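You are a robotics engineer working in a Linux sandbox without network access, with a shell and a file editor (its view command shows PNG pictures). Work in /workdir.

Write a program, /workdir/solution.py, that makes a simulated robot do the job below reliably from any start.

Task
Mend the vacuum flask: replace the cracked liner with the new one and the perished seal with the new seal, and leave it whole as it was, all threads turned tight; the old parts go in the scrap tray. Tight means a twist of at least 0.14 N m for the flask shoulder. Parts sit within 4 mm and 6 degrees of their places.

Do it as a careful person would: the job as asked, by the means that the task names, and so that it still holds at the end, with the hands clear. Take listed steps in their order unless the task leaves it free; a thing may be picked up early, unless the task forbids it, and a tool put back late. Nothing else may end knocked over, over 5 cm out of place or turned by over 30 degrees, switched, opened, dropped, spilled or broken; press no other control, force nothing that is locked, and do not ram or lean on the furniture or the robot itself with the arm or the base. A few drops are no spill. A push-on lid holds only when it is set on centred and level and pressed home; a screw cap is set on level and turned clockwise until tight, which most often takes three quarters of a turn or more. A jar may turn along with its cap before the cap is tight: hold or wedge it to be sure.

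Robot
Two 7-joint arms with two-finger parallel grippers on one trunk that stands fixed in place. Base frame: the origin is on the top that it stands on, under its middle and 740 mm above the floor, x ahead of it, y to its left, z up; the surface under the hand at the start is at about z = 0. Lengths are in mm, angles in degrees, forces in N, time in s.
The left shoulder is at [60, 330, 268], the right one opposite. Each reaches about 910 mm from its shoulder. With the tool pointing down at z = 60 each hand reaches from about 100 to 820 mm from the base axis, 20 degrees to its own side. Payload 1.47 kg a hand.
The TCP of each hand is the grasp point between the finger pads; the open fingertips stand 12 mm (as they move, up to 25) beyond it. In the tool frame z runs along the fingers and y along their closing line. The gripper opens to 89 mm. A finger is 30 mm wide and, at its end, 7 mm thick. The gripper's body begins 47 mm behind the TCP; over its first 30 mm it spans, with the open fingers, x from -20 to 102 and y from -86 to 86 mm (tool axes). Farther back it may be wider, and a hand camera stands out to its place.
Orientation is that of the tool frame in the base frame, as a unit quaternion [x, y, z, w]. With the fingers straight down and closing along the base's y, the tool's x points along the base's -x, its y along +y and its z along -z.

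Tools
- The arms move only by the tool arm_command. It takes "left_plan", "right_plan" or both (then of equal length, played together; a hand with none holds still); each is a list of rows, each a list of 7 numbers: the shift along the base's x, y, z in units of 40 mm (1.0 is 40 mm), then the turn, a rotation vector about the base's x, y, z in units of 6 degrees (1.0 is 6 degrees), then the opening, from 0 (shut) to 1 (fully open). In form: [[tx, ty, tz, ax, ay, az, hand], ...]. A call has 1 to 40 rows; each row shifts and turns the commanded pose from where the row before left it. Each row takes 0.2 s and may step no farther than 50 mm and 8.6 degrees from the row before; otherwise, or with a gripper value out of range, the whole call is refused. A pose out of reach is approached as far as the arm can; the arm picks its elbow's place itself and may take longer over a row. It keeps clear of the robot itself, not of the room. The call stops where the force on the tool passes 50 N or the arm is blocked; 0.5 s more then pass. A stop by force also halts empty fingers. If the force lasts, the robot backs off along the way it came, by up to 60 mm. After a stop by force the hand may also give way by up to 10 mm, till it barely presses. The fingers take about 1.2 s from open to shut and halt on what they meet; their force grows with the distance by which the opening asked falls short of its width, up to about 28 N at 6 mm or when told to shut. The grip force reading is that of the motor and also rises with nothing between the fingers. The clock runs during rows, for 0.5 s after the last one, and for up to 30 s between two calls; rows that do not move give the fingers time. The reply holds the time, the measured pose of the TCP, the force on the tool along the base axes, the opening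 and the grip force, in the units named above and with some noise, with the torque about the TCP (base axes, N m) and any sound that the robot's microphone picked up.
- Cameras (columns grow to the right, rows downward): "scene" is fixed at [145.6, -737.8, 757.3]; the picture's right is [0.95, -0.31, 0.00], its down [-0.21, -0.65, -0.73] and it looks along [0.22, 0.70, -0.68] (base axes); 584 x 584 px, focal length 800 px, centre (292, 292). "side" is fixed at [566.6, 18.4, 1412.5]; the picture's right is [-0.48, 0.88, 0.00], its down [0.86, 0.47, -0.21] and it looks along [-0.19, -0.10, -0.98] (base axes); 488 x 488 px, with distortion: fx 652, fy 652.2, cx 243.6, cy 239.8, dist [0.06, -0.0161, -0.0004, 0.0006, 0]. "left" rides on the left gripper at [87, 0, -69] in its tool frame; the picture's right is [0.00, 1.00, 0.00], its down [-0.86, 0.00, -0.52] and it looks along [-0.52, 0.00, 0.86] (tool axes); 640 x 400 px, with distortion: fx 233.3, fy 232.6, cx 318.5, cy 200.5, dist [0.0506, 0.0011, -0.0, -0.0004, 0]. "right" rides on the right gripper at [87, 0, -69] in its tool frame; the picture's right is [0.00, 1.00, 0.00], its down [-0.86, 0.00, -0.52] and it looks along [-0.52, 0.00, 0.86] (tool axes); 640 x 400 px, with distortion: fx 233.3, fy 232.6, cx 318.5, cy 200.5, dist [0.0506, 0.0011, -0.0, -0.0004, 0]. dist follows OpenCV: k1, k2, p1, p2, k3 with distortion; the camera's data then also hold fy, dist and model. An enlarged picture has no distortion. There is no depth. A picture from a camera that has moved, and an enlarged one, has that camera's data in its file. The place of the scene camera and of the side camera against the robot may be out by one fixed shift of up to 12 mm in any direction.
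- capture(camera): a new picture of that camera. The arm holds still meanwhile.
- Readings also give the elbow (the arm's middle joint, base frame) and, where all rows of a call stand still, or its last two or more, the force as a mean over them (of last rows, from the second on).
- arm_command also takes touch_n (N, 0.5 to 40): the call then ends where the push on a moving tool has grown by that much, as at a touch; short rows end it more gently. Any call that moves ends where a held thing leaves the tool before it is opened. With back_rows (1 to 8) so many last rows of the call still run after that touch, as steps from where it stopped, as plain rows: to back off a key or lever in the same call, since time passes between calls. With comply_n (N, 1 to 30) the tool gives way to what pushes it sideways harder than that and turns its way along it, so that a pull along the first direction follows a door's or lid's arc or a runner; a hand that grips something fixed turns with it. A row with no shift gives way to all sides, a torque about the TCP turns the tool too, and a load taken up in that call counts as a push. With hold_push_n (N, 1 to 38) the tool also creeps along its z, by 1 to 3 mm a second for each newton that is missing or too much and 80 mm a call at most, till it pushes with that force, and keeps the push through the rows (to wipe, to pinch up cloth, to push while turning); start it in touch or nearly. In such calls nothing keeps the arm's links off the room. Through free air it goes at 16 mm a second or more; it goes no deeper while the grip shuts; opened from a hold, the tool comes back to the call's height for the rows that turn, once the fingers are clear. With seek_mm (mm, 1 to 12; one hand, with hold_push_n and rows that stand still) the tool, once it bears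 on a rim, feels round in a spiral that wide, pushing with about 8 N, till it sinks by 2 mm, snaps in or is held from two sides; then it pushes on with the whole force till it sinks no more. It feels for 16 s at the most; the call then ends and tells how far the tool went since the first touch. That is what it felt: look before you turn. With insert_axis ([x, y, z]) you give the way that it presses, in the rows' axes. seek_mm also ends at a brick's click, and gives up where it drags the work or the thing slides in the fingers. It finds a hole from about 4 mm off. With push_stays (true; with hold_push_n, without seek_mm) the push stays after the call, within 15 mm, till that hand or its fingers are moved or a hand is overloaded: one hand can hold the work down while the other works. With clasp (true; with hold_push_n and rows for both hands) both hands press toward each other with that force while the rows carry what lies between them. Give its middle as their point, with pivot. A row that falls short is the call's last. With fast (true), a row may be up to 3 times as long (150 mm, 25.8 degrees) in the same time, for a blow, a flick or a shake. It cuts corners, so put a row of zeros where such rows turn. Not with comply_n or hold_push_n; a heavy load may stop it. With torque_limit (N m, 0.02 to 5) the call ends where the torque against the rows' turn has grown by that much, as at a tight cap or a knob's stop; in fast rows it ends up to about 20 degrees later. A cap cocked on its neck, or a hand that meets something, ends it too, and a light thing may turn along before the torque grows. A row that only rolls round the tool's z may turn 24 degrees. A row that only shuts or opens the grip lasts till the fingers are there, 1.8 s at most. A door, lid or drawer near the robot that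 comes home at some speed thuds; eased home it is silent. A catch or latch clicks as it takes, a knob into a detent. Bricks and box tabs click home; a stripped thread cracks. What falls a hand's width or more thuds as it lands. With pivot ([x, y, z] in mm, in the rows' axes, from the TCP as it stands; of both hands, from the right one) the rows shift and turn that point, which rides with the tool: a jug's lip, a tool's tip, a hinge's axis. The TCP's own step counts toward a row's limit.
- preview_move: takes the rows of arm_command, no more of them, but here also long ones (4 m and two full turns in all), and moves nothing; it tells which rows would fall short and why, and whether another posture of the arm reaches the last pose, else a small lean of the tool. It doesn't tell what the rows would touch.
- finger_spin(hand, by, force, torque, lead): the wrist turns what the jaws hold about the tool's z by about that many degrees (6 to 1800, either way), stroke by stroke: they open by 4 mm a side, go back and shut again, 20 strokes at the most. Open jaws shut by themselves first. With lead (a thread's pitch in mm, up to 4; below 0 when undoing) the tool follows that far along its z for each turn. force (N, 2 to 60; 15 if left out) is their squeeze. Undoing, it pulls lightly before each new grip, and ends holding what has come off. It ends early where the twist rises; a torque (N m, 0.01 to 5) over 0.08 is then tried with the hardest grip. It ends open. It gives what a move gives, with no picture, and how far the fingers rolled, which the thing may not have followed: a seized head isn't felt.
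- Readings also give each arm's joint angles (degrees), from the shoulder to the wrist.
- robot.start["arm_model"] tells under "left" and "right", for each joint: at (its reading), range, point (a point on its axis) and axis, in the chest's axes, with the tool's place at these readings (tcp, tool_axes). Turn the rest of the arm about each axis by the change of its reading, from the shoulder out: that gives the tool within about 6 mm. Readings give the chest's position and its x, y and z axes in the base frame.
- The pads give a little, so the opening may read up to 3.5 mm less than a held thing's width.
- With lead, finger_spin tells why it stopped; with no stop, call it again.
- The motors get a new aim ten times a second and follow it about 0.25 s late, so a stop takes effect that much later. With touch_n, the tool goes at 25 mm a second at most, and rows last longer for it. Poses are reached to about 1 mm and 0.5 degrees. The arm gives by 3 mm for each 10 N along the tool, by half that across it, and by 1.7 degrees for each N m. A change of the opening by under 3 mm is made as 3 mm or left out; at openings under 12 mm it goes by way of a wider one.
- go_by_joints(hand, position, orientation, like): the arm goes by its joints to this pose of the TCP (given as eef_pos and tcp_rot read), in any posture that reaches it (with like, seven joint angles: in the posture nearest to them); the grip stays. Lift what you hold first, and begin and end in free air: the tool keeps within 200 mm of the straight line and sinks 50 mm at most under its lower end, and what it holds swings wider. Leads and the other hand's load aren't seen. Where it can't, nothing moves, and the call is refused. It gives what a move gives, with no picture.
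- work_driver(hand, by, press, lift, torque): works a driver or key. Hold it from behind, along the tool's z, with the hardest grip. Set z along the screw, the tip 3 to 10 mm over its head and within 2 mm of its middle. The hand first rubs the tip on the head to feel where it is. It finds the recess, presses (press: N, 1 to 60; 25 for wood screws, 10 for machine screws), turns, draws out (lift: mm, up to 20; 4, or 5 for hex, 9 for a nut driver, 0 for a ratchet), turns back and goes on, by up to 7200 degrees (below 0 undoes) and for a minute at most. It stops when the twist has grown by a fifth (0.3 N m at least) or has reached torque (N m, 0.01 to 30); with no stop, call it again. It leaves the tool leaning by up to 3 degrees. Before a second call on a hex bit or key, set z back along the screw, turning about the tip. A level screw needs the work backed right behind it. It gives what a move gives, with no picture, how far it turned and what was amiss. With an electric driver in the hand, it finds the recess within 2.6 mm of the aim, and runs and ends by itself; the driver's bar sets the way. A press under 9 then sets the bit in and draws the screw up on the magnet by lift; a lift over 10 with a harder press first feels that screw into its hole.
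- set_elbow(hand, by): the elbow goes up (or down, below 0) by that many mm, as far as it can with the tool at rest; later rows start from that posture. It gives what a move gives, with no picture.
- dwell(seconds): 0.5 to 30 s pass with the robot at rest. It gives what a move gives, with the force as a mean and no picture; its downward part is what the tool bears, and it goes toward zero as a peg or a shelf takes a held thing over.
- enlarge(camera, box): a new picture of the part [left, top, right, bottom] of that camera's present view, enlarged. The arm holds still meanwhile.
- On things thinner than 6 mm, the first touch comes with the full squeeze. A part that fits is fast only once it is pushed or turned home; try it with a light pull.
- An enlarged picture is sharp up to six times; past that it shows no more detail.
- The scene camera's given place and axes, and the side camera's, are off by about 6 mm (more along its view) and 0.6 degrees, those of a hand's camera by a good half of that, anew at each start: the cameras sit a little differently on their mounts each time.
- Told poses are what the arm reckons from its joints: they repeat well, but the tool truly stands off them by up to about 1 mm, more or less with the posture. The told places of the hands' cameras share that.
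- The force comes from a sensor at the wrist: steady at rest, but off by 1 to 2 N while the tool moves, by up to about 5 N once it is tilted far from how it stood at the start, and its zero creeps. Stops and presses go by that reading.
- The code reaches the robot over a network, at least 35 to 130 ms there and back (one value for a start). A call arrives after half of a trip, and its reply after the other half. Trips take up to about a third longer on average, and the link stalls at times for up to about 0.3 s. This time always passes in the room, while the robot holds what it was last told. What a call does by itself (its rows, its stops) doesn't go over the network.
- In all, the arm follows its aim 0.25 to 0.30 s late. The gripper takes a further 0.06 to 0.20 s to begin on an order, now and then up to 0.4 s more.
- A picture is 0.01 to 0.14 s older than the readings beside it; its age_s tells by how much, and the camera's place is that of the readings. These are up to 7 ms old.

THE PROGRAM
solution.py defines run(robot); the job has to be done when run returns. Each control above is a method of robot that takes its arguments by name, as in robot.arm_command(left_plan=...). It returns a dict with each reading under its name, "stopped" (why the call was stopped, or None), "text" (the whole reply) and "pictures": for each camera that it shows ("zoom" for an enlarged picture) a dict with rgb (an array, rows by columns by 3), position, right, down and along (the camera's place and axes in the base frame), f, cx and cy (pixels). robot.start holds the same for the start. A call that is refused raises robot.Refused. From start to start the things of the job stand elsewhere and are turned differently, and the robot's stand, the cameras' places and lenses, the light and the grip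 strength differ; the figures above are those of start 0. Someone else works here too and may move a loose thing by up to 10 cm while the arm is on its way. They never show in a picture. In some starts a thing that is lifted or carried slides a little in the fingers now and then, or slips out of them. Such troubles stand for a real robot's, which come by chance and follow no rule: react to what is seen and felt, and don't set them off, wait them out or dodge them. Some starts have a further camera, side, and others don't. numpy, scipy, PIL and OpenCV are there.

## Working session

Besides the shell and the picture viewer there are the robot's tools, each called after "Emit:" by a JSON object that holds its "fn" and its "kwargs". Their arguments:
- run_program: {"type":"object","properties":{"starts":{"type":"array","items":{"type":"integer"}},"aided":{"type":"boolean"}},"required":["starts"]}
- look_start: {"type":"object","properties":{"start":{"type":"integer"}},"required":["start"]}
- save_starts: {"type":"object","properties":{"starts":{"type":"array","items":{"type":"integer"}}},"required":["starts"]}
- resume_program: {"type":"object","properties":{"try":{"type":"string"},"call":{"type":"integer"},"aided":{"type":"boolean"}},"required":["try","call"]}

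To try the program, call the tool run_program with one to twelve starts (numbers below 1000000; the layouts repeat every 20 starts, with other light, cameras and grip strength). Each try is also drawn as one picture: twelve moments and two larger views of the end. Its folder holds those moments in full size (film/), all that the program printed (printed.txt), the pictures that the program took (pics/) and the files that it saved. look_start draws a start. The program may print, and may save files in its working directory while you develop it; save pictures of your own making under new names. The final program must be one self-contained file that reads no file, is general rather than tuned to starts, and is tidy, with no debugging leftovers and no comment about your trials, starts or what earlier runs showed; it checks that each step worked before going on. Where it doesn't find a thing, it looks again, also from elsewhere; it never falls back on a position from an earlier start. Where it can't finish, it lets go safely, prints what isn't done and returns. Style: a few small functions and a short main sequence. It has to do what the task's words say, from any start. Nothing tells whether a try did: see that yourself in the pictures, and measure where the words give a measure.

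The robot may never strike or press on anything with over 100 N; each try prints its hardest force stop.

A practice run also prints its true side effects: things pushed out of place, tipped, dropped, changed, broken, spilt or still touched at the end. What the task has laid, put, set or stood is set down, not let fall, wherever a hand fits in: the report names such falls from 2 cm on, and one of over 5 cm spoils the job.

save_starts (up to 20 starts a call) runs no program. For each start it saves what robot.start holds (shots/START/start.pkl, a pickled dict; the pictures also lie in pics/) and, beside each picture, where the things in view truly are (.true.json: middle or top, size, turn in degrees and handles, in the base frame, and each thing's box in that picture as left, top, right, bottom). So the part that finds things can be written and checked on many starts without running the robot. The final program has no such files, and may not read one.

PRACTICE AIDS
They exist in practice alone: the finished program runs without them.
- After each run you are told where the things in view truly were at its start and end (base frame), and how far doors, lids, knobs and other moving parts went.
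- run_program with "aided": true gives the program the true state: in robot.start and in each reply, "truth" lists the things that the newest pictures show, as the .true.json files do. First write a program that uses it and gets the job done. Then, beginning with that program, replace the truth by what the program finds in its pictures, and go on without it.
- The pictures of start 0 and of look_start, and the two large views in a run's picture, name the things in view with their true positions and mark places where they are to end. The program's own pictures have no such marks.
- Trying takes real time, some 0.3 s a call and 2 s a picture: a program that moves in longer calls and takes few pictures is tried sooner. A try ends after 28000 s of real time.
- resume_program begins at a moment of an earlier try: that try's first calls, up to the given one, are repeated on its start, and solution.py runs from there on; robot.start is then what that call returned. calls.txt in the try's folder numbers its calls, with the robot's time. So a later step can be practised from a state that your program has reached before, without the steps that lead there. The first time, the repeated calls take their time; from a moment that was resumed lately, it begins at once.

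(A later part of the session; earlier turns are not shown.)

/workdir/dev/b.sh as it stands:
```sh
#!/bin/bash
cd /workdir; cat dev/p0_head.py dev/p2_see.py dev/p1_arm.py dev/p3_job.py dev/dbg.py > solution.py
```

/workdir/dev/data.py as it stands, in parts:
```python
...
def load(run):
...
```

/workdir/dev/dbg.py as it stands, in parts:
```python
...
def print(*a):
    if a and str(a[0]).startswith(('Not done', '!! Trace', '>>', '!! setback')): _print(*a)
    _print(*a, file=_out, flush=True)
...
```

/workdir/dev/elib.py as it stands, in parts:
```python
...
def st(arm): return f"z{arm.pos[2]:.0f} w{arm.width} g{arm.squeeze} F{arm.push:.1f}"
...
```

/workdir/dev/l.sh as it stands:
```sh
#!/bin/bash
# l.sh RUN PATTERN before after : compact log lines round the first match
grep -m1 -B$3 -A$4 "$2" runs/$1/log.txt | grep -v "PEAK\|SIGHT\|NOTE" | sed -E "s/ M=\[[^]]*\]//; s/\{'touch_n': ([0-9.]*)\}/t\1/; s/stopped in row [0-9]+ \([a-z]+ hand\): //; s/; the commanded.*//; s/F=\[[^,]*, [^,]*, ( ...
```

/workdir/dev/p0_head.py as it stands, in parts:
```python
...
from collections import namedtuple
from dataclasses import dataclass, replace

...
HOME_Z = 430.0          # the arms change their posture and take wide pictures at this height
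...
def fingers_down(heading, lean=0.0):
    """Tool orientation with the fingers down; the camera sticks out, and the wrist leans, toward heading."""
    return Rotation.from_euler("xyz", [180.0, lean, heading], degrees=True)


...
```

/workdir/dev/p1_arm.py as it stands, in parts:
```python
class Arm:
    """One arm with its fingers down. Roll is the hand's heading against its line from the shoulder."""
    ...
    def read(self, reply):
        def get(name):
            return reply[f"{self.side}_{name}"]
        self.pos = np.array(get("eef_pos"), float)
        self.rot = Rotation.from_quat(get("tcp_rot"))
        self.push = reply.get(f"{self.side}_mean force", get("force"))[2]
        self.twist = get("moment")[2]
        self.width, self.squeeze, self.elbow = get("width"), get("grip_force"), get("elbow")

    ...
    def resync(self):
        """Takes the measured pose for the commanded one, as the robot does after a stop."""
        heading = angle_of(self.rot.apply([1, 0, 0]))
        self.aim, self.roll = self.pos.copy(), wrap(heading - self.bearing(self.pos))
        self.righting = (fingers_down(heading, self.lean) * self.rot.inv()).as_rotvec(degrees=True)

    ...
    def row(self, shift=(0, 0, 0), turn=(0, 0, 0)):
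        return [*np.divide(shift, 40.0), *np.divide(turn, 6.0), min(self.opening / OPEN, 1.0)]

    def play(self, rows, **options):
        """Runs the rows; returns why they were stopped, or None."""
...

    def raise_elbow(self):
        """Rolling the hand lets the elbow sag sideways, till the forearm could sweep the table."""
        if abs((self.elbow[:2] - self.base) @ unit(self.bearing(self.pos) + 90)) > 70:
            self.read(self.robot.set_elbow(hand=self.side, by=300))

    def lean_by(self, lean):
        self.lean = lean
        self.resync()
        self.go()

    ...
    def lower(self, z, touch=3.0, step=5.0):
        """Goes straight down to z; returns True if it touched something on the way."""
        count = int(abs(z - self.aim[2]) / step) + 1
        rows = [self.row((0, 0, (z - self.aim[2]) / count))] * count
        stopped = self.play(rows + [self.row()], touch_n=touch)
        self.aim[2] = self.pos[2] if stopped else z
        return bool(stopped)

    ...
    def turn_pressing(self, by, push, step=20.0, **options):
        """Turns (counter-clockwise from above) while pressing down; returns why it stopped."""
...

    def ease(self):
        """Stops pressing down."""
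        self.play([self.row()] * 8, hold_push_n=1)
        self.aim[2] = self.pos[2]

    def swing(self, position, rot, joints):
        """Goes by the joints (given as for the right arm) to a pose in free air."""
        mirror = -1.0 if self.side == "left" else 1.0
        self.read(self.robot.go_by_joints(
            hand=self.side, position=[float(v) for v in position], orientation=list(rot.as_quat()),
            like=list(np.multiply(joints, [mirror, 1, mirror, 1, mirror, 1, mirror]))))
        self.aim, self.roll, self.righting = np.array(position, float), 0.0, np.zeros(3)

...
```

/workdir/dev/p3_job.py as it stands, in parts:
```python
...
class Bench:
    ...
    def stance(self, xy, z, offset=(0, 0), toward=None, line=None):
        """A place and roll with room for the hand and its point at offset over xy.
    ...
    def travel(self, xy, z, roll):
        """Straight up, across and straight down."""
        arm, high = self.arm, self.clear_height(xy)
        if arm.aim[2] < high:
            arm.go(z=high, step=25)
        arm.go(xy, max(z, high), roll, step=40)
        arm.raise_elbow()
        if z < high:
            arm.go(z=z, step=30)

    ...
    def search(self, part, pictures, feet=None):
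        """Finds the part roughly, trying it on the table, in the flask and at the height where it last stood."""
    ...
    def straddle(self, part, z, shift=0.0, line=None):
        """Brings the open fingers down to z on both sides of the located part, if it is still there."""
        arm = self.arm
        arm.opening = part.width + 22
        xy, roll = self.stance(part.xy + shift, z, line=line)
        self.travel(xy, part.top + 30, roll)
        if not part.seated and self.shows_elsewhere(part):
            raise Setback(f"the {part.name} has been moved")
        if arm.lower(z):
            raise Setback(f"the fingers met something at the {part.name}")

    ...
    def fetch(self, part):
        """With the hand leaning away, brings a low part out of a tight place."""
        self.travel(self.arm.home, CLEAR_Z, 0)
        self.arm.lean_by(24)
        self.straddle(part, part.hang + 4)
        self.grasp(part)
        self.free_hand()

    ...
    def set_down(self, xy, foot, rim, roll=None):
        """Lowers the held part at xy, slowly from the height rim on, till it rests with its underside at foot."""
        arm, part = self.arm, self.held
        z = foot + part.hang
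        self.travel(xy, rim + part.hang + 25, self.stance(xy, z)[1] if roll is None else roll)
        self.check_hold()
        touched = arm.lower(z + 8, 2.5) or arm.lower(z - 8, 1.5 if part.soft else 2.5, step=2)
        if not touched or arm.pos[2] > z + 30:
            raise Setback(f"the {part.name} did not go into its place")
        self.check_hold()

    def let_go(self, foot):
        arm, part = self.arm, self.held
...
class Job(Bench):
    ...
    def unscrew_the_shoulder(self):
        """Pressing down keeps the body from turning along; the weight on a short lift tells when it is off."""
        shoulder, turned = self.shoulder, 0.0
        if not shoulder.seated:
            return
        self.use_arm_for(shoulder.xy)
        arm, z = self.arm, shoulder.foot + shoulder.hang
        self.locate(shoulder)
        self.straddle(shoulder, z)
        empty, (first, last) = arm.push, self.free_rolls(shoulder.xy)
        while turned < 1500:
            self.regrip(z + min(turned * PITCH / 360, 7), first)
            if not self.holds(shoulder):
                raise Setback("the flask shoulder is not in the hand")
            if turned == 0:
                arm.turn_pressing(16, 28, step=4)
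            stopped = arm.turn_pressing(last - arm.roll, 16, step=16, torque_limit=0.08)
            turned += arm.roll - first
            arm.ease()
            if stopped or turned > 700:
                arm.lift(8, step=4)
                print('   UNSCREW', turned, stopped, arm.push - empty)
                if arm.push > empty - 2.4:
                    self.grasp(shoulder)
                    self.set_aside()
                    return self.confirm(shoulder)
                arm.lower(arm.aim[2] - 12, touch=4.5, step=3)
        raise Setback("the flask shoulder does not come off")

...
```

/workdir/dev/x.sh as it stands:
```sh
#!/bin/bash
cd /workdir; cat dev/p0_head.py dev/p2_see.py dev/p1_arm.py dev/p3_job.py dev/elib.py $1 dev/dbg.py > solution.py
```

```bash
cd /workdir && cat > dev/sub.py <<'E'
def sub(path, pairs):
    s=open(path).read()
    for a,b in pairs:
        assert s.count(a)==1,(path,a,s.count(a))
        s=s.replace(a,b)
    open(path,'w').write(s)
def between(path,a,b,new):
    s=open(path).read(); i=s.index(a); j=s.index(b,i) if b else len(s)
    open(path,'w').write(s[:i]+new+s[j:])
E
python3 - <<'E'
import sys; sys.path.insert(0,'dev')
from sub import *
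sub('dev/p0_head.py',[("from dataclasses import","from contextlib import suppress\nfrom dataclasses import")])
sub('dev/p1_arm.py',[
('''self.width, self.squeeze, self.elbow = get("width"), get("grip_force"), get("elbow")''','''self.width, self.squeeze, self.joints = get("width"), get("grip_force"), get("joint angles")'''),
('''    def ease(self):''','''    def feel_in(self):
        """Feels round, pressing lightly, till what the hand holds gets past an edge."""
        self.play([self.row()] * 3, hold_push_n=8, seek_mm=3)
        self.resync()

    def ease(self):'''),
])
between('dev/p1_arm.py','    def raise_elbow','    def lean_by','')
between('dev/p1_arm.py','    def swing(',None,'''    def swing(self, position, roll, lean):
        """Goes by the joints to a pose in free air, with the elbow straight above the line from the shoulder."""
        bearing, sense = self.bearing(position), -np.sign(self.base[1])
        self.read(self.robot.go_by_joints(
            hand=self.side, position=position.tolist(), orientation=fingers_down(bearing + roll, lean).as_quat().tolist(),
            like=[float(angle) for angle in (sense * bearing, -20, 0, 110, 0, 90, -sense * roll)]))
        self.aim, self.roll, self.righting = position.copy(), roll, np.zeros(3)

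    def square_up(self):
        """Straight moves let the elbow stray sideways, where it could meet a wall."""
        if abs(self.joints[2]) > 35:
            with suppress(self.robot.Refused):
                self.swing(self.aim, self.roll, self.lean)

    def swing_home(self):
        self.swing(np.r_[self.home, HOME_Z], 0.0, 0.0)

    def park(self):
        """Stands the arm up over its own foot, out of the other arm's way."""
        self.swing(np.r_[self.base + [360.0, 0.0], 740.0], 0.0, -40.0)
''')
sub('dev/p3_job.py',[
("        arm.raise_elbow()\n","        arm.square_up()\n"),
("xy, roll = self.stance(part.xy + shift, z, line=line)","xy, roll = self.stance(part.xy + shift, z, (3 if arm.lean else 0, 0), line=line)"),
("self.straddle(part, part.hang + 4)","self.straddle(part, part.hang + 3)"),
('''        touched = arm.lower(z + 8, 2.5) or arm.lower(z - 8, 1.5 if part.soft else 2.5, step=2)
        if not touched or arm.pos[2] > z + 30:
''','''        touched = arm.lower(z + 8, 2.5)
        if touched and arm.pos[2] > z + 30 and not part.soft:
            arm.feel_in()
            touched = arm.lower(z + 8, 2.5)
        if not (touched or arm.lower(z - 8, 1.5 if part.soft else 2.5, step=2)) or arm.pos[2] > z + 30:
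'''),
("16, step=16, torque_limit=0.08)","16, step=16 if turned < 400 else 7, torque_limit=0.08)"),
])
E
dev/b.sh
```

```text
(no output)
```

Emit:
{"fn": "run_program", "kwargs": {"starts": [20,22,23,25,27,29,32,33,34,38,39,24], "aided": true}}

```text
start 20: the program ran to its end; ended at 794 s after 416 calls; force stops 0; side effects: none; picture: runs/058_start20/film.png
truly, at the start (base frame, mm): flask body middle [357.0, -154.0, 68.0], turned -68.0 degrees; new liner middle [419.0, -347.0, 96.0], turned -122.0 degrees; new seal middle [169.0, -246.0, 6.0], turned 30.0 degrees; flask cover middle [348.0, -131.0, 207.0], turned -68.0 degrees; flask shoulder middle [348.0, -131.0, 166.0], turned -68.0 degrees; scrap tray top [383.0, 150.0, 4.0], turned 90.0 degrees; liner carton middle [419.0, -347.0, 25.0], turned -122.0 degrees
truly, at the end (base frame, mm): flask body middle [363.0, -151.0, 68.0], turned -55.0 degrees; new liner middle [349.0, -130.0, 103.0], turned -92.0 degrees; new seal middle [169.0, -246.0, 6.0], turned 30.0 degrees; pouring ring middle [596.0, -261.0, 88.0], turned 143.0 degrees; cork stopper middle [595.0, -261.0, 84.0], turned 143.0 degrees; flask cover middle [177.0, -7.0, 36.0], turned -8.0 degrees; flask shoulder middle [596.0, -261.0, 43.0], turned 143.0 degrees; cracked liner middle [338.0, 151.0, 97.0], turned -24.0 degrees; perished seal middle [429.0, 156.0, 10.0], turned 5.0 degrees; scrap tray top [384.0, 149.0, 4.0], turned 90.0 degrees; liner carton middle [419.0, -347.0, 25.0], turned -122.0 degrees; scrap tray middle [384.0, 149.0, 18.0], turned -90.0 degrees; flask leaflet middle [637.0, 69.0, 133.0], turned -84.0 degrees
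!! setback scrap_the_seal the left hand was held up on its way (stopped in row 4 (left hand): the arm was blocked (forearm on something outside); the commanded pose is now the measured one)
!! setback scrap_the_seal the left hand was held up on its way (stopped in row 2 (left hand): the arm was blocked; the commanded pose is now the measured one)
!! setback fit_the_seal the right arm does not reach [ 168. -246.]
!! setback fit_the_seal the right arm does not reach [ 168. -246.]
!! setback fit_the_seal the right arm does not reach [ 168. -246.]
!! setback fit_the_seal the right arm does not reach [ 168. -246.]
!! setback fit_the_seal the right arm does not reach [ 168. -246.]
!! setback fit_the_seal the right arm does not reach [ 168. -246.]
!! setback fit_the_seal the right arm does not reach [ 168. -246.]
!! setback fit_the_seal the right arm does not reach [ 168. -246.]
Not done: fit the seal, screw the shoulder on, put the cover on. Reason: the right arm does not reach [ 168. -246.].

start 22: the program ran to its end; ended at 1019 s after 514 calls; force stops 2, the hardest at 50 N; side effects: scrap tray was pushed out of place; old liner was dropped, not set down; picture: runs/058_start22/film.png
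truly, at the start (base frame, mm): flask body middle [181.0, 50.0, 68.0], turned -130.0 degrees; new liner middle [327.0, -299.0, 96.0], turned -99.0 degrees; new seal middle [323.0, 84.0, 6.0], turned 155.0 degrees; flask cover middle [198.0, 70.0, 207.0], turned -130.0 degrees; flask shoulder middle [198.0, 70.0, 166.0], turned -130.0 degrees; scrap tray top [283.0, 250.0, 4.0], turned 90.0 degrees; flask leaflet middle [518.0, 139.0, 133.0], turned -91.0 degrees; scrap tray middle [283.0, 250.0, 18.0], turned -90.0 degrees
truly, at the end (base frame, mm): flask body middle [180.0, 27.0, 68.0], turned -116.0 degrees; new liner middle [190.0, 51.0, 103.0], turned -35.0 degrees; new seal middle [367.0, -497.0, 6.0], turned -155.0 degrees; pouring ring middle [485.0, -181.0, 88.0], turned 49.0 degrees; cork stopper middle [485.0, -181.0, 84.0], turned 49.0 degrees; flask cover middle [315.0, -104.0, 36.0], turned -131.0 degrees; flask shoulder middle [485.0, -181.0, 43.0], turned 49.0 degrees; cracked liner middle [429.0, -398.0, 64.0], turned -59.0 degrees; perished seal middle [405.0, -470.0, 20.0], turned 93.0 degrees; scrap tray top [452.0, -462.0, 10.0], turned 7.0 degrees; scrap tray middle [453.0, -462.0, 24.0], turned -173.0 degrees; spares carton middle [611.0, -475.0, 60.0], turned -86.0 degrees; liner carton middle [311.0, -297.0, 25.0], turned -106.0 degrees
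!! setback fit_the_seal the new seal does not sit level
!! setback fit_the_seal the fingers met something at the new seal
!! setback fit_the_seal the new seal is not in the hand
!! setback fit_the_seal the right hand was held up on its way (None)
!! setback fit_the_seal the right hand was held up on its way (None)
!! setback fit_the_seal the fingers met something at the new seal
!! setback fit_the_seal the right hand was held up on its way (stopped in row 10 (right hand): the force on the tool passed its limit at 50 N (the readings are from after the stop); the commanded pose is now the measured one)
!! setback fit_the_seal the right hand was held up on its way (stopped in row 10 (right hand): the force on the tool passed its limit at 50 N (the readings are from after the stop); the commanded pose is now the measured one)
Not done: fit the seal, screw the shoulder on, put the cover on. Reason: the right hand was held up on its way (stopped in row 10 (right hand): the force on the tool passed its limit at 50 N (the readings are from after the stop); the commanded pose is now the measured one).

start 23: the program ran to its end; ended at 706 s after 352 calls; force stops 0; side effects: none; picture: runs/058_start23/film.png
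truly, at the start (base frame, mm): flask body middle [324.0, -156.0, 68.0], turned -90.0 degrees; new liner middle [389.0, -311.0, 96.0], turned -119.0 degrees; new seal middle [534.0, -229.0, 6.0], turned 177.0 degrees; flask cover middle [324.0, -131.0, 207.0], turned -90.0 degrees; flask shoulder middle [324.0, -131.0, 166.0], turned -90.0 degrees; scrap tray top [383.0, 150.0, 4.0], turned 90.0 degrees; scrap tray middle [383.0, 150.0, 18.0], turned -90.0 degrees; liner carton middle [389.0, -311.0, 25.0], turned -119.0 degrees; flask leaflet middle [630.0, 102.0, 133.0], turned -94.0 degrees
truly, at the end (base frame, mm): flask body middle [341.0, -150.0, 68.0], turned -70.0 degrees; new liner middle [333.0, -128.0, 103.0], turned -83.0 degrees; new seal middle [332.0, -127.0, 192.0], turned 140.0 degrees; pouring ring middle [332.0, -126.0, 211.0], turned -34.0 degrees; cork stopper middle [333.0, -127.0, 207.0], turned -21.0 degrees; flask cover middle [332.0, -126.0, 207.0], turned -91.0 degrees; flask shoulder middle [332.0, -126.0, 166.0], turned -34.0 degrees; cracked liner middle [344.0, 155.0, 97.0], turned -46.0 degrees; perished seal middle [433.0, 153.0, 10.0], turned 137.0 degrees; scrap tray top [383.0, 150.0, 4.0], turned 90.0 degrees; liner carton middle [389.0, -311.0, 25.0], turned -119.0 degrees
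!! setback scrap_the_liner the left hand was held up on its way (stopped in row 9 (left hand): the arm was blocked (forearm on something outside); the commanded pose is now the measured one)
!! setback scrap_the_liner the left hand was held up on its way (stopped in row 5 (left hand): the arm was blocked (forearm on something outside); the commanded pose is now the measured one)

start 25: the program ran to its end; ended at 791 s after 403 calls; force stops 0; side effects: none; picture: runs/058_start25/film.png
truly, at the start (base frame, mm): flask body middle [118.0, -40.0, 68.0], turned -96.0 degrees; new liner middle [255.0, -245.0, 96.0], turned -117.0 degrees; new seal middle [370.0, -31.0, 6.0], turned -67.0 degrees; flask cover middle [121.0, -15.0, 207.0], turned -96.0 degrees; flask shoulder middle [121.0, -15.0, 166.0], turned -96.0 degrees; scrap tray top [283.0, 250.0, 4.0], turned 90.0 degrees; scrap tray middle [283.0, 250.0, 18.0], turned -90.0 degrees; flask leaflet middle [543.0, 111.0, 133.0], turned -95.0 degrees
truly, at the end (base frame, mm): flask body middle [126.0, -36.0, 68.0], turned -90.0 degrees; new seal middle [126.0, -12.0, 192.0], turned 16.0 degrees; flask cover middle [127.0, -12.0, 207.0], turned -97.0 degrees; flask shoulder middle [126.0, -11.0, 166.0], turned -19.0 degrees; cracked liner middle [246.0, 255.0, 97.0], turned -63.0 degrees; perished seal middle [335.0, 254.0, 10.0], turned -105.0 degrees; scrap tray top [283.0, 250.0, 4.0], turned 90.0 degrees; liner carton middle [255.0, -245.0, 25.0], turned -117.0 degrees
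!! setback scrap_the_liner the left hand was held up on its way (stopped in row 5 (left hand): the arm was blocked; the commanded pose is now the measured one)

start 27: the program ran to its end; ended at 287 s after 158 calls; force stops 0; side effects: old seal is still touched; pressed on wallx+ with the arm or base; picture: runs/058_start27/film.png
truly, at the start (base frame, mm): flask body middle [258.0, -64.0, 68.0], turned -69.0 degrees; new liner middle [497.0, -381.0, 96.0], turned -103.0 degrees; new seal middle [424.0, -229.0, 6.0], turned 75.0 degrees; flask cover middle [249.0, -40.0, 207.0], turned -69.0 degrees; flask shoulder middle [249.0, -40.0, 166.0], turned -69.0 degrees; scrap tray top [383.0, 150.0, 4.0], turned 90.0 degrees; scrap tray middle [383.0, 150.0, 18.0], turned -90.0 degrees
truly, at the end (base frame, mm): flask body middle [270.0, -53.0, 68.0], turned -42.0 degrees; new liner middle [497.0, -381.0, 96.0], turned -103.0 degrees; new seal middle [424.0, -229.0, 6.0], turned 75.0 degrees; pouring ring middle [355.0, -480.0, 88.0], turned 136.0 degrees; cork stopper middle [353.0, -479.0, 84.0], turned 136.0 degrees; flask cover middle [443.0, -96.0, 36.0], turned -68.0 degrees; flask shoulder middle [355.0, -480.0, 43.0], turned 136.0 degrees; cracked liner middle [251.0, -37.0, 103.0], turned -42.0 degrees; perished seal middle [382.0, 119.0, 275.0], turned -92.0 degrees; scrap tray top [383.0, 150.0, 4.0], turned 90.0 degrees; scrap tray middle [383.0, 150.0, 18.0], turned -90.0 degrees; flask leaflet middle [634.0, -16.0, 133.0], turned -83.0 degrees
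the left hand was held up on its way (stopped in row 2 (left hand): the arm was blocked (forearm on something outside); the commanded pose is now the measured one)
!! setback scrap_the_seal the left hand was held up on its way (stopped in row 2 (left hand): the arm was blocked (forearm on something outside); the commanded pose is now the measured one)
!! setback scrap_the_seal the left hand was held up on its way (stopped in row 2 (left hand): the arm was blocked (forearm on something outside); the commanded pose is now the measured one)
!! setback scrap_the_seal the left hand was held up on its way (stopped in row 2 (left hand): the arm was blocked (forearm on something outside); the commanded pose is now the measured one)
Not done: scrap the seal, scrap the liner, fit the liner, fit the seal, screw the shoulder on, put the cover on. Reason: the left hand was held up on its way (stopped in row 2 (left hand): the arm was blocked (forearm on something outside); the commanded pose is now the measured one).
!! setback free_hand the left hand was held up on its way (stopped in row 2 (left hand): the arm was blocked (forearm on something outside); the commanded pose is now the measured one)
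!! setback free_hand the left hand was held up on its way (stopped in row 2 (left hand): the arm was blocked (forearm on something outside); the commanded pose is now the measured one)
!! setback free_hand the left hand was held up on its way (stopped in row 2 (left hand): the arm was blocked (forearm on something outside); the commanded pose is now the measured one)
!! setback free_hand the left hand was held up on its way (stopped in row 2 (left hand): the arm was blocked (forearm on something outside); the commanded pose is now the measured one)
!! setback free_hand the left hand was held up on its way (stopped in row 2 (left hand): the arm was blocked (forearm on something outside); the commanded pose is now the measured one)
!! setback free_hand the left hand was held up on its way (stopped in row 2 (left hand): the arm was blocked (forearm on something outside); the commanded pose is now the measured one)
!! setback free_hand the left hand was held up on its way (stopped in row 2 (left hand): the arm was blocked (forearm on something outside); the commanded pose is now the measured one)
!! setback free_hand the left hand was held up on its way (stopped in row 2 (left hand): the arm was blocked (forearm on something outside); the commanded pose is now the measured one)

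start 29: the program ran to its end; ended at 704 s after 335 calls; force stops 0; side effects: none; picture: runs/058_start29/film.png
truly, at the start (base frame, mm): flask body middle [431.0, 71.0, 68.0], turned -90.0 degrees; new liner middle [518.0, -179.0, 96.0], turned -114.0 degrees; new seal middle [406.0, -49.0, 6.0], turned 46.0 degrees; flask cover middle [431.0, 96.0, 207.0], turned -90.0 degrees; flask shoulder middle [431.0, 96.0, 166.0], turned -90.0 degrees; scrap tray top [383.0, 350.0, 4.0], turned 90.0 degrees; flask leaflet middle [632.0, 182.0, 133.0], turned -90.0 degrees; liner carton middle [518.0, -179.0, 25.0], turned -114.0 degrees; scrap tray middle [383.0, 350.0, 18.0], turned -90.0 degrees
truly, at the end (base frame, mm): flask body middle [435.0, 72.0, 68.0], turned -89.0 degrees; new liner middle [435.0, 96.0, 103.0], turned 0.0 degrees; new seal middle [435.0, 97.0, 192.0], turned 156.0 degrees; flask cover middle [435.0, 97.0, 207.0], turned -81.0 degrees; flask shoulder middle [435.0, 98.0, 166.0], turned -40.0 degrees; cracked liner middle [346.0, 353.0, 97.0], turned 67.0 degrees; perished seal middle [436.0, 360.0, 10.0], turned 119.0 degrees; scrap tray top [383.0, 350.0, 4.0], turned 90.0 degrees; flask leaflet middle [632.0, 182.0, 133.0], turned -90.0 degrees; liner carton middle [518.0, -179.0, 25.0], turned -114.0 degrees

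start 32: the program ran to its end; ended at 666 s after 326 calls; force stops 0; side effects: none; picture: runs/058_start32/film.png
truly, at the start (base frame, mm): flask body middle [349.0, -80.0, 68.0], turned -110.0 degrees; new liner middle [530.0, -273.0, 96.0], turned -89.0 degrees; new seal middle [374.0, -228.0, 6.0], turned 31.0 degrees; flask cover middle [357.0, -56.0, 207.0], turned -110.0 degrees; flask shoulder middle [357.0, -56.0, 166.0], turned -110.0 degrees; scrap tray top [383.0, 250.0, 4.0], turned 90.0 degrees
truly, at the end (base frame, mm): flask body middle [355.0, -75.0, 68.0], turned -104.0 degrees; new liner middle [362.0, -50.0, 103.0], turned -71.0 degrees; new seal middle [361.0, -50.0, 192.0], turned 16.0 degrees; flask cover middle [362.0, -50.0, 207.0], turned -110.0 degrees; flask shoulder middle [361.0, -51.0, 166.0], turned -61.0 degrees; cracked liner middle [344.0, 255.0, 97.0], turned -52.0 degrees; perished seal middle [435.0, 257.0, 10.0], turned -174.0 degrees; scrap tray top [383.0, 250.0, 4.0], turned 90.0 degrees

start 33: the program ran to its end; ended at 856 s after 424 calls; force stops 0; side effects: none; picture: runs/058_start33/film.png
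truly, at the start (base frame, mm): flask body middle [260.0, -56.0, 68.0], turned -109.0 degrees; new liner middle [516.0, -141.0, 96.0], turned -79.0 degrees; new seal middle [334.0, 80.0, 6.0], turned -58.0 degrees; flask cover middle [268.0, -32.0, 207.0], turned -109.0 degrees; flask shoulder middle [268.0, -32.0, 166.0], turned -109.0 degrees; scrap tray top [383.0, 300.0, 4.0], turned 90.0 degrees; scrap tray middle [383.0, 300.0, 18.0], turned -90.0 degrees; flask leaflet middle [666.0, 245.0, 133.0], turned -90.0 degrees; liner carton middle [516.0, -141.0, 25.0], turned -79.0 degrees
truly, at the end (base frame, mm): flask body middle [272.0, -48.0, 68.0], turned -98.0 degrees; new liner middle [275.0, -23.0, 103.0], turned -54.0 degrees; new seal middle [275.0, -22.0, 192.0], turned -55.0 degrees; flask cover middle [275.0, -22.0, 207.0], turned -109.0 degrees; flask shoulder middle [275.0, -22.0, 166.0], turned -65.0 degrees; cracked liner middle [346.0, 311.0, 97.0], turned -23.0 degrees; perished seal middle [435.0, 309.0, 10.0], turned -63.0 degrees; scrap tray top [383.0, 300.0, 4.0], turned 90.0 degrees
!! setback fit_the_seal the new seal is not in the hand

start 34: the program ran to its end; ended at 750 s after 369 calls; force stops 0; side effects: none; picture: runs/058_start34/film.png
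truly, at the start (base frame, mm): flask body middle [395.0, -136.0, 68.0], turned -39.0 degrees; new liner middle [391.0, -330.0, 96.0], turned -80.0 degrees; new seal middle [233.0, -150.0, 6.0], turned -101.0 degrees; flask cover middle [375.0, -120.0, 207.0], turned -39.0 degrees; flask shoulder middle [375.0, -120.0, 166.0], turned -39.0 degrees; scrap tray top [333.0, 200.0, 4.0], turned 90.0 degrees; flask leaflet middle [560.0, 206.0, 133.0], turned -90.0 degrees; scrap tray middle [333.0, 200.0, 18.0], turned -90.0 degrees
truly, at the end (base frame, mm): flask body middle [400.0, -134.0, 68.0], turned -44.0 degrees; new liner middle [383.0, -118.0, 103.0], turned -71.0 degrees; new seal middle [382.0, -117.0, 192.0], turned 22.0 degrees; pouring ring middle [382.0, -116.0, 211.0], turned -3.0 degrees; cork stopper middle [383.0, -117.0, 207.0], turned 11.0 degrees; flask cover middle [382.0, -117.0, 207.0], turned -39.0 degrees; flask shoulder middle [382.0, -116.0, 166.0], turned -3.0 degrees; cracked liner middle [290.0, 205.0, 97.0], turned 17.0 degrees; perished seal middle [380.0, 204.0, 10.0], turned -113.0 degrees; scrap tray top [333.0, 200.0, 4.0], turned 90.0 degrees; liner carton middle [391.0, -330.0, 25.0], turned -80.0 degrees

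start 38: the program ran to its end; ended at 1005 s after 510 calls; force stops 0; side effects: none; picture: runs/058_start38/film.png
truly, at the start (base frame, mm): flask body middle [360.0, -105.0, 68.0], turned -89.0 degrees; new liner middle [510.0, -203.0, 96.0], turned -65.0 degrees; new seal middle [415.0, -320.0, 6.0], turned -124.0 degrees; flask cover middle [359.0, -79.0, 207.0], turned -89.0 degrees; flask shoulder middle [359.0, -79.0, 166.0], turned -89.0 degrees; scrap tray top [383.0, 250.0, 4.0], turned 90.0 degrees; liner carton middle [510.0, -203.0, 25.0], turned -65.0 degrees
truly, at the end (base frame, mm): flask body middle [369.0, -103.0, 68.0], turned -87.0 degrees; new liner middle [369.0, -78.0, 103.0], turned -60.0 degrees; new seal middle [369.0, -78.0, 192.0], turned -83.0 degrees; flask cover middle [369.0, -78.0, 207.0], turned -87.0 degrees; flask shoulder middle [368.0, -77.0, 166.0], turned -45.0 degrees; cracked liner middle [345.0, 254.0, 97.0], turned -28.0 degrees; perished seal middle [436.0, 257.0, 10.0], turned -66.0 degrees; scrap tray top [383.0, 250.0, 4.0], turned 90.0 degrees; liner carton middle [510.0, -203.0, 25.0], turned -65.0 degrees
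!! setback fit_the_seal the new seal does not sit level

start 39: the program ran to its end; ended at 1252 s after 579 calls; force stops 0; side effects: none; picture: runs/058_start39/film.png
truly, at the start (base frame, mm): flask body middle [374.0, -107.0, 68.0], turned -85.0 degrees; new liner middle [275.0, -258.0, 96.0], turned -90.0 degrees; new seal middle [256.0, 4.0, 6.0], turned -4.0 degrees; flask cover middle [372.0, -82.0, 207.0], turned -85.0 degrees; flask shoulder middle [372.0, -82.0, 166.0], turned -85.0 degrees; scrap tray top [283.0, 250.0, 4.0], turned 90.0 degrees; flask leaflet middle [530.0, 234.0, 133.0], turned -92.0 degrees
truly, at the end (base frame, mm): flask body middle [383.0, -98.0, 68.0], turned -71.0 degrees; new liner middle [373.0, -74.0, 103.0], turned -101.0 degrees; new seal middle [374.0, -74.0, 192.0], turned -125.0 degrees; pouring ring middle [376.0, -74.0, 211.0], turned -59.0 degrees; cork stopper middle [374.0, -74.0, 207.0], turned -45.0 degrees; flask cover middle [550.0, -186.0, 36.0], turned 22.0 degrees; flask shoulder middle [375.0, -74.0, 166.0], turned -59.0 degrees; cracked liner middle [246.0, 254.0, 97.0], turned -34.0 degrees; perished seal middle [336.0, 251.0, 10.0], turned 25.0 degrees; scrap tray top [283.0, 250.0, 4.0], turned 90.0 degrees; spares carton middle [583.0, -480.0, 60.0], turned -86.0 degrees; liner carton middle [275.0, -258.0, 25.0], turned -90.0 degrees
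!! setback put_the_cover_on the right hand was held up on its way (stopped in row 11 (right hand): the held thing left the tool; the commanded pose is now the measured one)
!! setback put_the_cover_on the flask cover did not go into its place
!! setback put_the_cover_on the flask cover did not go into its place
!! setback put_the_cover_on the flask cover did not go into its place
!! setback put_the_cover_on the flask cover did not go into its place
!! setback put_the_cover_on the flask cover did not go into its place
!! setback put_the_cover_on the flask cover did not go into its place
!! setback put_the_cover_on the flask cover did not go into its place
Not done: put the cover on. Reason: the flask cover did not go into its place.

start 24: the program ran to its end; ended at 820 s after 385 calls; force stops 0; side effects: none; picture: runs/058_start24/film.png
truly, at the start (base frame, mm): flask body middle [282.0, 94.0, 68.0], turned -149.0 degrees; new liner middle [475.0, -156.0, 96.0], turned -82.0 degrees; new seal middle [188.0, -211.0, 6.0], turned -66.0 degrees; flask cover middle [304.0, 108.0, 207.0], turned -149.0 degrees; flask shoulder middle [304.0, 108.0, 166.0], turned -149.0 degrees; scrap tray top [333.0, 300.0, 4.0], turned 90.0 degrees; flask leaflet middle [587.0, 203.0, 133.0], turned -93.0 degrees; liner carton middle [475.0, -156.0, 25.0], turned -82.0 degrees
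truly, at the end (base frame, mm): flask body middle [292.0, 96.0, 68.0], turned -133.0 degrees; new liner middle [311.0, 115.0, 103.0], turned -55.0 degrees; new seal middle [311.0, 115.0, 192.0], turned -145.0 degrees; pouring ring middle [310.0, 115.0, 211.0], turned -109.0 degrees; cork stopper middle [311.0, 115.0, 207.0], turned -93.0 degrees; flask cover middle [309.0, 115.0, 207.0], turned -153.0 degrees; flask shoulder middle [310.0, 114.0, 166.0], turned -109.0 degrees; cracked liner middle [297.0, 303.0, 97.0], turned -93.0 degrees; perished seal middle [386.0, 304.0, 10.0], turned 134.0 degrees; scrap tray top [333.0, 300.0, 4.0], turned 90.0 degrees
!! setback scrap_the_liner the cracked liner could not be measured
```

```bash
cd /workdir; for s in 27 23 25 20; do echo == $s; grep -B6 -m1 "STOP.*blocked" runs/058_start$s/log.txt | grep -E "^ +[0-9]+ +[0-9.]+ l " | sed -E "s/ F=.* j=/ j=/; s/STOP.*/STOP/; s/ +/ /g"; grep "hardest press" runs/058_start$s/log.txt | tail -1 | cut -c1-120; done; W=100 dev/l.sh 058_start27 "UNSCREW" 24 0 | grep "hold_push_n': [12][68]\|T flask body\|UNSC"
```

```text
== 27
 99 221.6 l 3 p=[249.7, -36.8, 223.5] h=-60 j=[75, -11, -12, 129, -3, 61, 5]
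 100 223.4 l 6 p=[249.8, -36.4, 230.5] h=-60 j=[75, -11, -12, 128, -2, 63, 5]
 101 224.6 l 3 p=[249.8, -36.3, 230.4] h=-60 j=[75, -11, -12, 128, -2, 63, 5]
 102 226.5 l 7 p=[249.7, -36.3, 245.6] h=-60 j=[75, -12, -12, 126, -3, 65, 5]
 103 227.9 l 4 p=[249.6, -36.2, 300.1] h=-60 j=[74, -13, -11, 119, -2, 74, 5]
 104 231.3 l 11 p=[404.8, 120.4, 297.2] h=-129 j=[68, -17, -32, 120, -10, 75, -89] STOP
      NOTE ['the left forearm leant on something, up to 51 N', 'hardest press of base, trunk or arm so far: 58 N', 'stop
== 23
 118 258.1 l 7 p=[359.2, 102.8, 430.0] h=-120 j=[56, -17, -15, 100, -4, 96, -78]
 120 263.4 l 23 p=[418.7, 205.7, 429.3] h=60 j=[28, -16, -7, 100, -2, 96, 81]
 122 266.6 l 12 p=[368.7, 202.4, 429.4] h=5 j=[29, -24, -4, 107, -2, 97, 30] STOP
      NOTE ['hardest press of base, trunk or arm so far: 56 N', 'stops so far: 2']
== 25
 142 297.9 l 4 p=[124.0, -12.6, 224.9] h=-30 j=[52, -26, 25, 140, 12, 64, 39]
 143 300.3 l 9 {'touch_n': 3.0} p=[124.3, -13.0, 189.1] h=-30 j=[52, -24, 26, 144, 12, 57, 39]
 144 302.1 l 3 p=[124.3, -13.0, 189.2] h=-30 j=[52, -24, 26, 144, 12, 57, 39]
 145 304.1 l 7 p=[124.2, -12.2, 204.5] h=-30 j=[52, -25, 26, 143, 12, 60, 39]
 146 306.2 l 7 p=[123.8, -12.3, 343.8] h=-30 j=[50, -28, 22, 122, 10, 84, 39]
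 147 308.6 l 9 p=[245.9, 254.4, 343.7] h=-20 j=[42, -56, -10, 139, -8, 97, 15]
 148 310.1 l 5 p=[244.4, 254.1, 252.2] h=-21 j=[40, -60, -12, 155, -10, 85, 15] STOP
      NOTE ['hardest press of base, trunk or arm so far: 44 N', 'stops so far: 1']
== 20
 106 230.0 l 9 p=[433.9, 155.6, 85.0] h=-70 j=[39, 3, -14, 140, 2, 37, -46]
 107 232.8 l 11 {'touch_n': 2.5} p=[434.6, 154.8, 37.5] h=-70 j=[44, 11, -18, 141, 7, 29, -50]
 108 234.3 l 10 {'touch_n': 1.5} p=[434.7, 154.7, 32.6] h=-70 j=[44, 12, -18, 141, 8, 28, -51] STOP
 109 236.0 l 3 p=[434.7, 154.7, 32.6] h=-70 j=[44, 12, -18, 141, 8, 28, -51]
 110 237.2 l 3 p=[435.2, 156.0, 61.1] h=-70 j=[44, 7, -19, 140, 4, 33, -48]
 111 240.0 l 11 p=[434.3, 154.7, 299.7] h=-70 j=[43, -13, -16, 118, -4, 74, -42]
 112 241.1 l 4 p=[419.3, 197.2, 298.8] h=-70 j=[43, -20, -20, 124, -7, 75, -44] STOP
      NOTE ['hardest press of base, trunk or arm so far: 48 N', 'stops so far: 2']
48 r 9 {'hold_push_n': 28} p=[251.7,-34.9,194.3] h=-57 F27.9 w=51.1 g=26.8 j=[59,-21,-2,144,0,57,115
49 r 20 {'hold_push_n': 16,'torque_limit': 0.08} p=[251.0,-35.5,196.5] h=-173 F16.1 w=51.1 g=27.2 j=
55 r 21 {'hold_push_n': 16,'torque_limit': 0.08} p=[250.3,-36.6,201.4] h=-173 F16.3 w=51.1 g=27.3 j=
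61 r 40 {'hold_push_n': 16,'torque_limit': 0.08} p=[251.1,-35.7,204.0] h=156 F1.0 w=51.1 g=26.3 j=[6
UNSCREW 748.8718902306665 the torque grew by the amount asked
```

View /workdir/runs/058_start27/film.png

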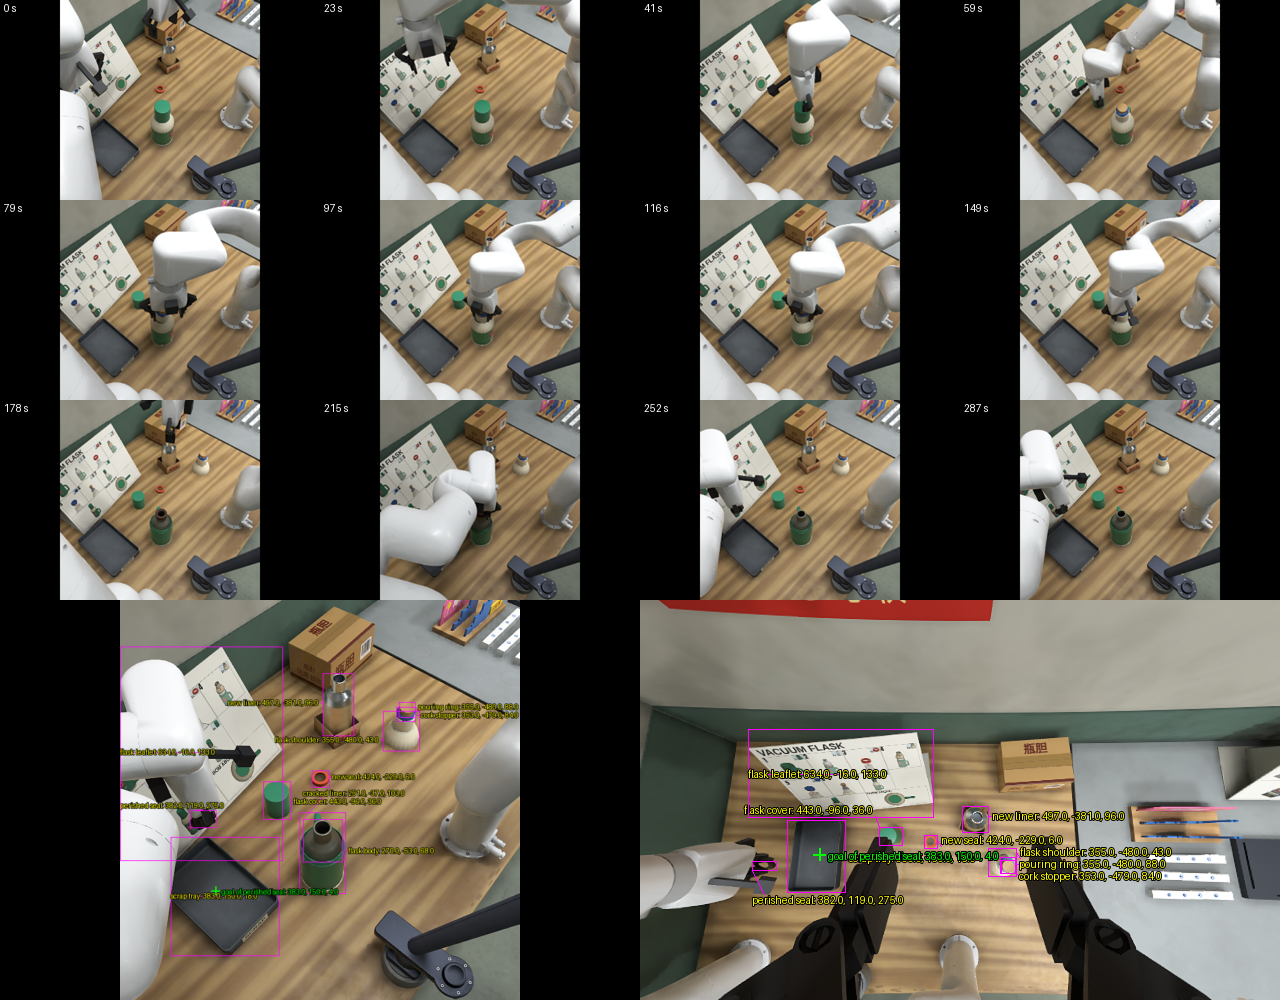

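```bash
cd /workdir && cat > dev/t24.py <<'E'
import pickle,glob,re,numpy as np
from scipy.spatial.transform import Rotation as R
M=pickle.load(open(sorted(glob.glob('shots/*/start.pkl'))[0],'rb'))['arm_model']['left']
def fk(j):
    P=[np.array(p) for p in M['point']]; A=[np.array(a) for a in M['axis']]
    for i in range(7):
        r=R.from_rotvec(A[i]*np.radians(j[i]-M['at'][i]))
        for k in range(i+1,7): P[k]=P[i]+r.apply(P[k]-P[i]); A[k]=r.apply(A[k])
    return P,A
rows=[]
for d in sorted(glob.glob('runs/05[238]_*')+glob.glob('runs/048_*')):
    t=open(d+'/log.txt').read(); ty=float(re.search(r'T tray \[[^,]*, ([^,]*)',t)[1]); seen=0
    for m in re.finditer(r'\n *(\d+) +\S+ l .* j=(\[.*?\])(.*)',t):
        j=eval(m[2]); P,A=fk(j); b='blocked' in m[3]
        rows.append((d[5:],m[1],b,ty,P[3][1],A[3][1],j,P[3][0],P[3][2]+268))
        if b and seen<2: seen+=1; print(d[5:],m[1],'tray',ty,'Ey-ty',round(P[3][1]-ty),'E',(P[3]+[0,0,268]).round(),'ay',A[3].round(2),j)
ok=[r for r in rows if not r[2]]
for ty in (150,200,250,300,350):
    s=sorted([r for r in ok if abs(r[3]-ty)<3],key=lambda r:-r[4]); print(ty,[(round(r[4]-ty),round(r[5],2)) for r in s[:400:40]])
E
python3 dev/t24.py
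```

```text
052_start0 107 tray 150.0 Ey-ty 288 E [232. 438. 486.] ay [ 0.72  0.2  -0.67] [-46, 46, 112, 110, -42, 90, -39]
052_start0 109 tray 150.0 Ey-ty 288 E [232. 438. 486.] ay [ 0.72  0.2  -0.67] [-46, 46, 112, 110, -42, 90, -38]
052_start12 105 tray 250.0 Ey-ty 262 E [120. 512. 496.] ay [ 0.61  0.54 -0.59] [-85, 45, 124, 121, -36, 88, -1]
052_start12 162 tray 250.0 Ey-ty 260 E [ 84. 510. 504.] ay [ 0.74  0.49 -0.45] [-93, 45, 140, 126, -27, 90, 36]
052_start14 107 tray 200.0 Ey-ty 267 E [146. 467. 518.] ay [ 0.75  0.44 -0.5 ] [-73, 38, 126, 122, -31, 84, -51]
052_start14 117 tray 200.0 Ey-ty 263 E [ 88. 463. 533.] ay [ 0.81  0.48 -0.33] [-91, 35, 145, 120, -20, 90, 84]
052_start19 105 tray 250.0 Ey-ty 275 E [122. 525. 484.] ay [ 0.75  0.37 -0.55] [-83, 50, 134, 130, -33, 89, 6]
052_start19 168 tray 250.0 Ey-ty 275 E [114. 525. 486.] ay [ 0.86  0.26 -0.45] [-83, 51, 145, 131, -27, 93, 42]
053_start12 104 tray 250.0 Ey-ty 252 E [109. 502. 506.] ay [ 0.59  0.59 -0.55] [-88, 42, 125, 122, -34, 86, -3]
053_start12 162 tray 250.0 Ey-ty 270 E [101. 520. 494.] ay [ 0.77  0.41 -0.49] [-88, 48, 139, 124, -30, 95, 40]
053_start18 102 tray 250.0 Ey-ty 249 E [103. 499. 509.] ay [ 0.57  0.62 -0.54] [-90, 41, 125, 122, -33, 85, -14]
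053_start18 161 tray 250.0 Ey-ty 267 E [ 90. 517. 497.] ay [ 0.76  0.45 -0.47] [-91, 47, 140, 124, -29, 94, 39]
053_start19 106 tray 250.0 Ey-ty 247 E [ 13. 497. 510.] ay [ 0.61  0.7  -0.37] [-115, 44, 148, 136, -21, 84, -26]
053_start19 172 tray 250.0 Ey-ty 254 E [ 24. 504. 507.] ay [ 0.8   0.53 -0.27] [-108, 46, 158, 132, -16, 91, 28]
053_start2 108 tray 250.0 Ey-ty 229 E [-24. 479. 512.] ay [ 0.53  0.79 -0.3 ] [53, -44, -26, 138, -18, 84, -90]
058_start20 112 tray 150.0 Ey-ty 230 E [ 33. 380. 560.] ay [ 0.41  0.91 -0.12] [43, -20, -20, 124, -7, 75, -44]
058_start20 116 tray 150.0 Ey-ty 219 E [ 24. 369. 561.] ay [ 0.42  0.91 -0.07] [36, -20, -12, 124, -5, 76, -42]
058_start23 122 tray 150.0 Ey-ty 218 E [ -1. 368. 557.] ay [ 0.43  0.9  -0.03] [29, -24, -4, 107, -2, 97, 30]
058_start23 126 tray 150.0 Ey-ty 221 E [-16. 371. 553.] ay [ 0.43  0.9  -0.02] [27, -27, -2, 109, -1, 98, 11]
058_start25 148 tray 250.0 Ey-ty 235 E [-108.  485.  459.] ay [ 0.55  0.82 -0.18] [40, -60, -12, 155, -10, 85, 15]
058_start27 104 tray 150.0 Ey-ty 230 E [ 70. 380. 561.] ay [ 0.6   0.79 -0.15] [68, -17, -32, 120, -10, 75, -89]
058_start27 107 tray 150.0 Ey-ty 239 E [ 63. 389. 560.] ay [ 0.59  0.79 -0.17] [66, -19, -31, 121, -10, 75, -85]
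150 [(288, np.float64(0.2)), (237, np.float64(0.79)), (197, np.float64(0.95)), (177, np.float64(0.45)), (132, np.float64(0.27)), (89, np.float64(0.51)), (68, np.float64(0.54))]
200 [(267, np.float64(0.44)), (120, np.float64(0.99)), (31, np.float64(0.56)), (19, np.float64(0.44))]
250 [(275, np.float64(0.26)), (223, np.float64(0.83)), (196, np.float64(0.23)), (171, np.float64(0.79)), (160, np.float64(0.55)), (145, np.float64(0.96)), (131, np.float64(0.88)), (124, np.float64(0.89)), (118, np.float64(0.91)), (111, np.float64(0.91))]
300 [(191, np.float64(0.83)), (85, np.float64(0.62)), (78, np.float64(0.75)), (56, np.float64(0.77)), (32, np.float64(0.5)), (27, np.float64(1.0)), (13, np.float64(0.99)), (-6, np.float64(0.78)), (-25, np.float64(0.97))]
350 [(82, np.float64(0.75)), (36, np.float64(0.98)), (26, np.float64(0.73)), (6, np.float64(0.99)), (-17, np.float64(1.0)), (-22, np.float64(0.85)), (-28, np.float64(0.77)), (-36, np.float64(0.86)), (-46, np.float64(0.86)), (-52, np.float64(0.97))]
```

```bash
cd /workdir; cat > dev/e16.py <<'E'


def run(robot):
    arm = Arm(robot, 'right'); arm.opening = 0
    def look():
        robot.enlarge(camera='scene', box=[100, 100, 484, 484]); T = robot.T
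        print('>>', round(arm.roll), T['flask body']['yaw'], T['flask body']['tilt'], T['flask shoulder']['yaw'], T['flask shoulder']['centre'], st(arm), arm.twist)
    look()
    arm.turn_pressing(180, 16, step=16); look()
    for k in range(12):
        arm.turn_pressing(5, 16, step=3); look()
E
dev/x.sh dev/e16.py
```

```text
(no output)
```

Emit:
{"fn": "resume_program", "kwargs": {"try": "058_start27", "call": 60, "aided": true}}

```text
start 27: the program ran to its end; ended at 163 s after 27 calls; force stops 0; side effects: flask shoulder is still touched; picture: runs/059_start27/film.png
truly, at the start (base frame, mm): flask body middle [258.0, -64.0, 68.0], turned -69.0 degrees; new liner middle [497.0, -381.0, 96.0], turned -103.0 degrees; new seal middle [424.0, -229.0, 6.0], turned 75.0 degrees; flask cover middle [249.0, -40.0, 207.0], turned -69.0 degrees; flask shoulder middle [249.0, -40.0, 166.0], turned -69.0 degrees; scrap tray top [383.0, 150.0, 4.0], turned 90.0 degrees; scrap tray middle [383.0, 150.0, 18.0], turned -90.0 degrees
truly, at the end (base frame, mm): flask body middle [269.0, -53.0, 68.0], turned -41.0 degrees; new liner middle [497.0, -381.0, 96.0], turned -103.0 degrees; new seal middle [424.0, -229.0, 6.0], turned 75.0 degrees; pouring ring middle [250.0, -36.0, 217.0], turned -29.0 degrees; cork stopper middle [250.0, -36.0, 213.0], turned -29.0 degrees; flask cover middle [443.0, -96.0, 36.0], turned -68.0 degrees; flask shoulder middle [250.0, -36.0, 172.0], turned -28.0 degrees; scrap tray top [383.0, 150.0, 4.0], turned 90.0 degrees; scrap tray middle [383.0, 150.0, 18.0], turned -90.0 degrees; flask leaflet middle [634.0, -16.0, 133.0], turned -83.0 degrees
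>> -130 -47.0 0 91.0 [248.0, -39.0, 170.0] z202 w51.1 g27.1 F0.6 0.0
>> 50 -43.0 0 -89.0 [251.0, -37.0, 172.0] z204 w51.1 g27.0 F15.3 -0.06
>> 55 -43.0 0 -84.0 [251.0, -37.0, 172.0] z204 w51.1 g27.3 F15.4 -0.04
>> 60 -42.0 0 -79.0 [251.0, -37.0, 172.0] z204 w51.1 g27.1 F16.3 -0.05
>> 65 -42.0 0 -73.0 [251.0, -36.0, 172.0] z204 w51.1 g27.1 F16.8 -0.05
>> 70 -42.0 0 -68.0 [251.0, -36.0, 172.0] z204 w51.1 g27.0 F16.9 -0.07
>> 75 -42.0 0 -63.0 [251.0, -36.0, 172.0] z204 w51.1 g27.1 F16.5 -0.06
>> 80 -42.0 0 -59.0 [251.0, -36.0, 172.0] z204 w51.1 g27.7 F15.9 -0.01
>> 85 -42.0 0 -54.0 [251.0, -36.0, 172.0] z204 w51.1 g27.4 F16.5 -0.05
>> 90 -42.0 0 -48.0 [251.0, -36.0, 172.0] z204 w51.1 g27.2 F16.5 -0.05
>> 95 -42.0 0 -43.0 [250.0, -36.0, 172.0] z204 w51.1 g27.3 F16.2 -0.05
>> 100 -42.0 0 -38.0 [250.0, -36.0, 172.0] z204 w51.1 g27.2 F16.3 -0.13
>> 105 -42.0 0 -34.0 [250.0, -36.0, 172.0] z204 w51.1 g27.3 F16.2 -0.12
>> 110 -41.0 0 -28.0 [250.0, -36.0, 172.0] z204 w51.1 g27.0 F16.0 -0.14
```

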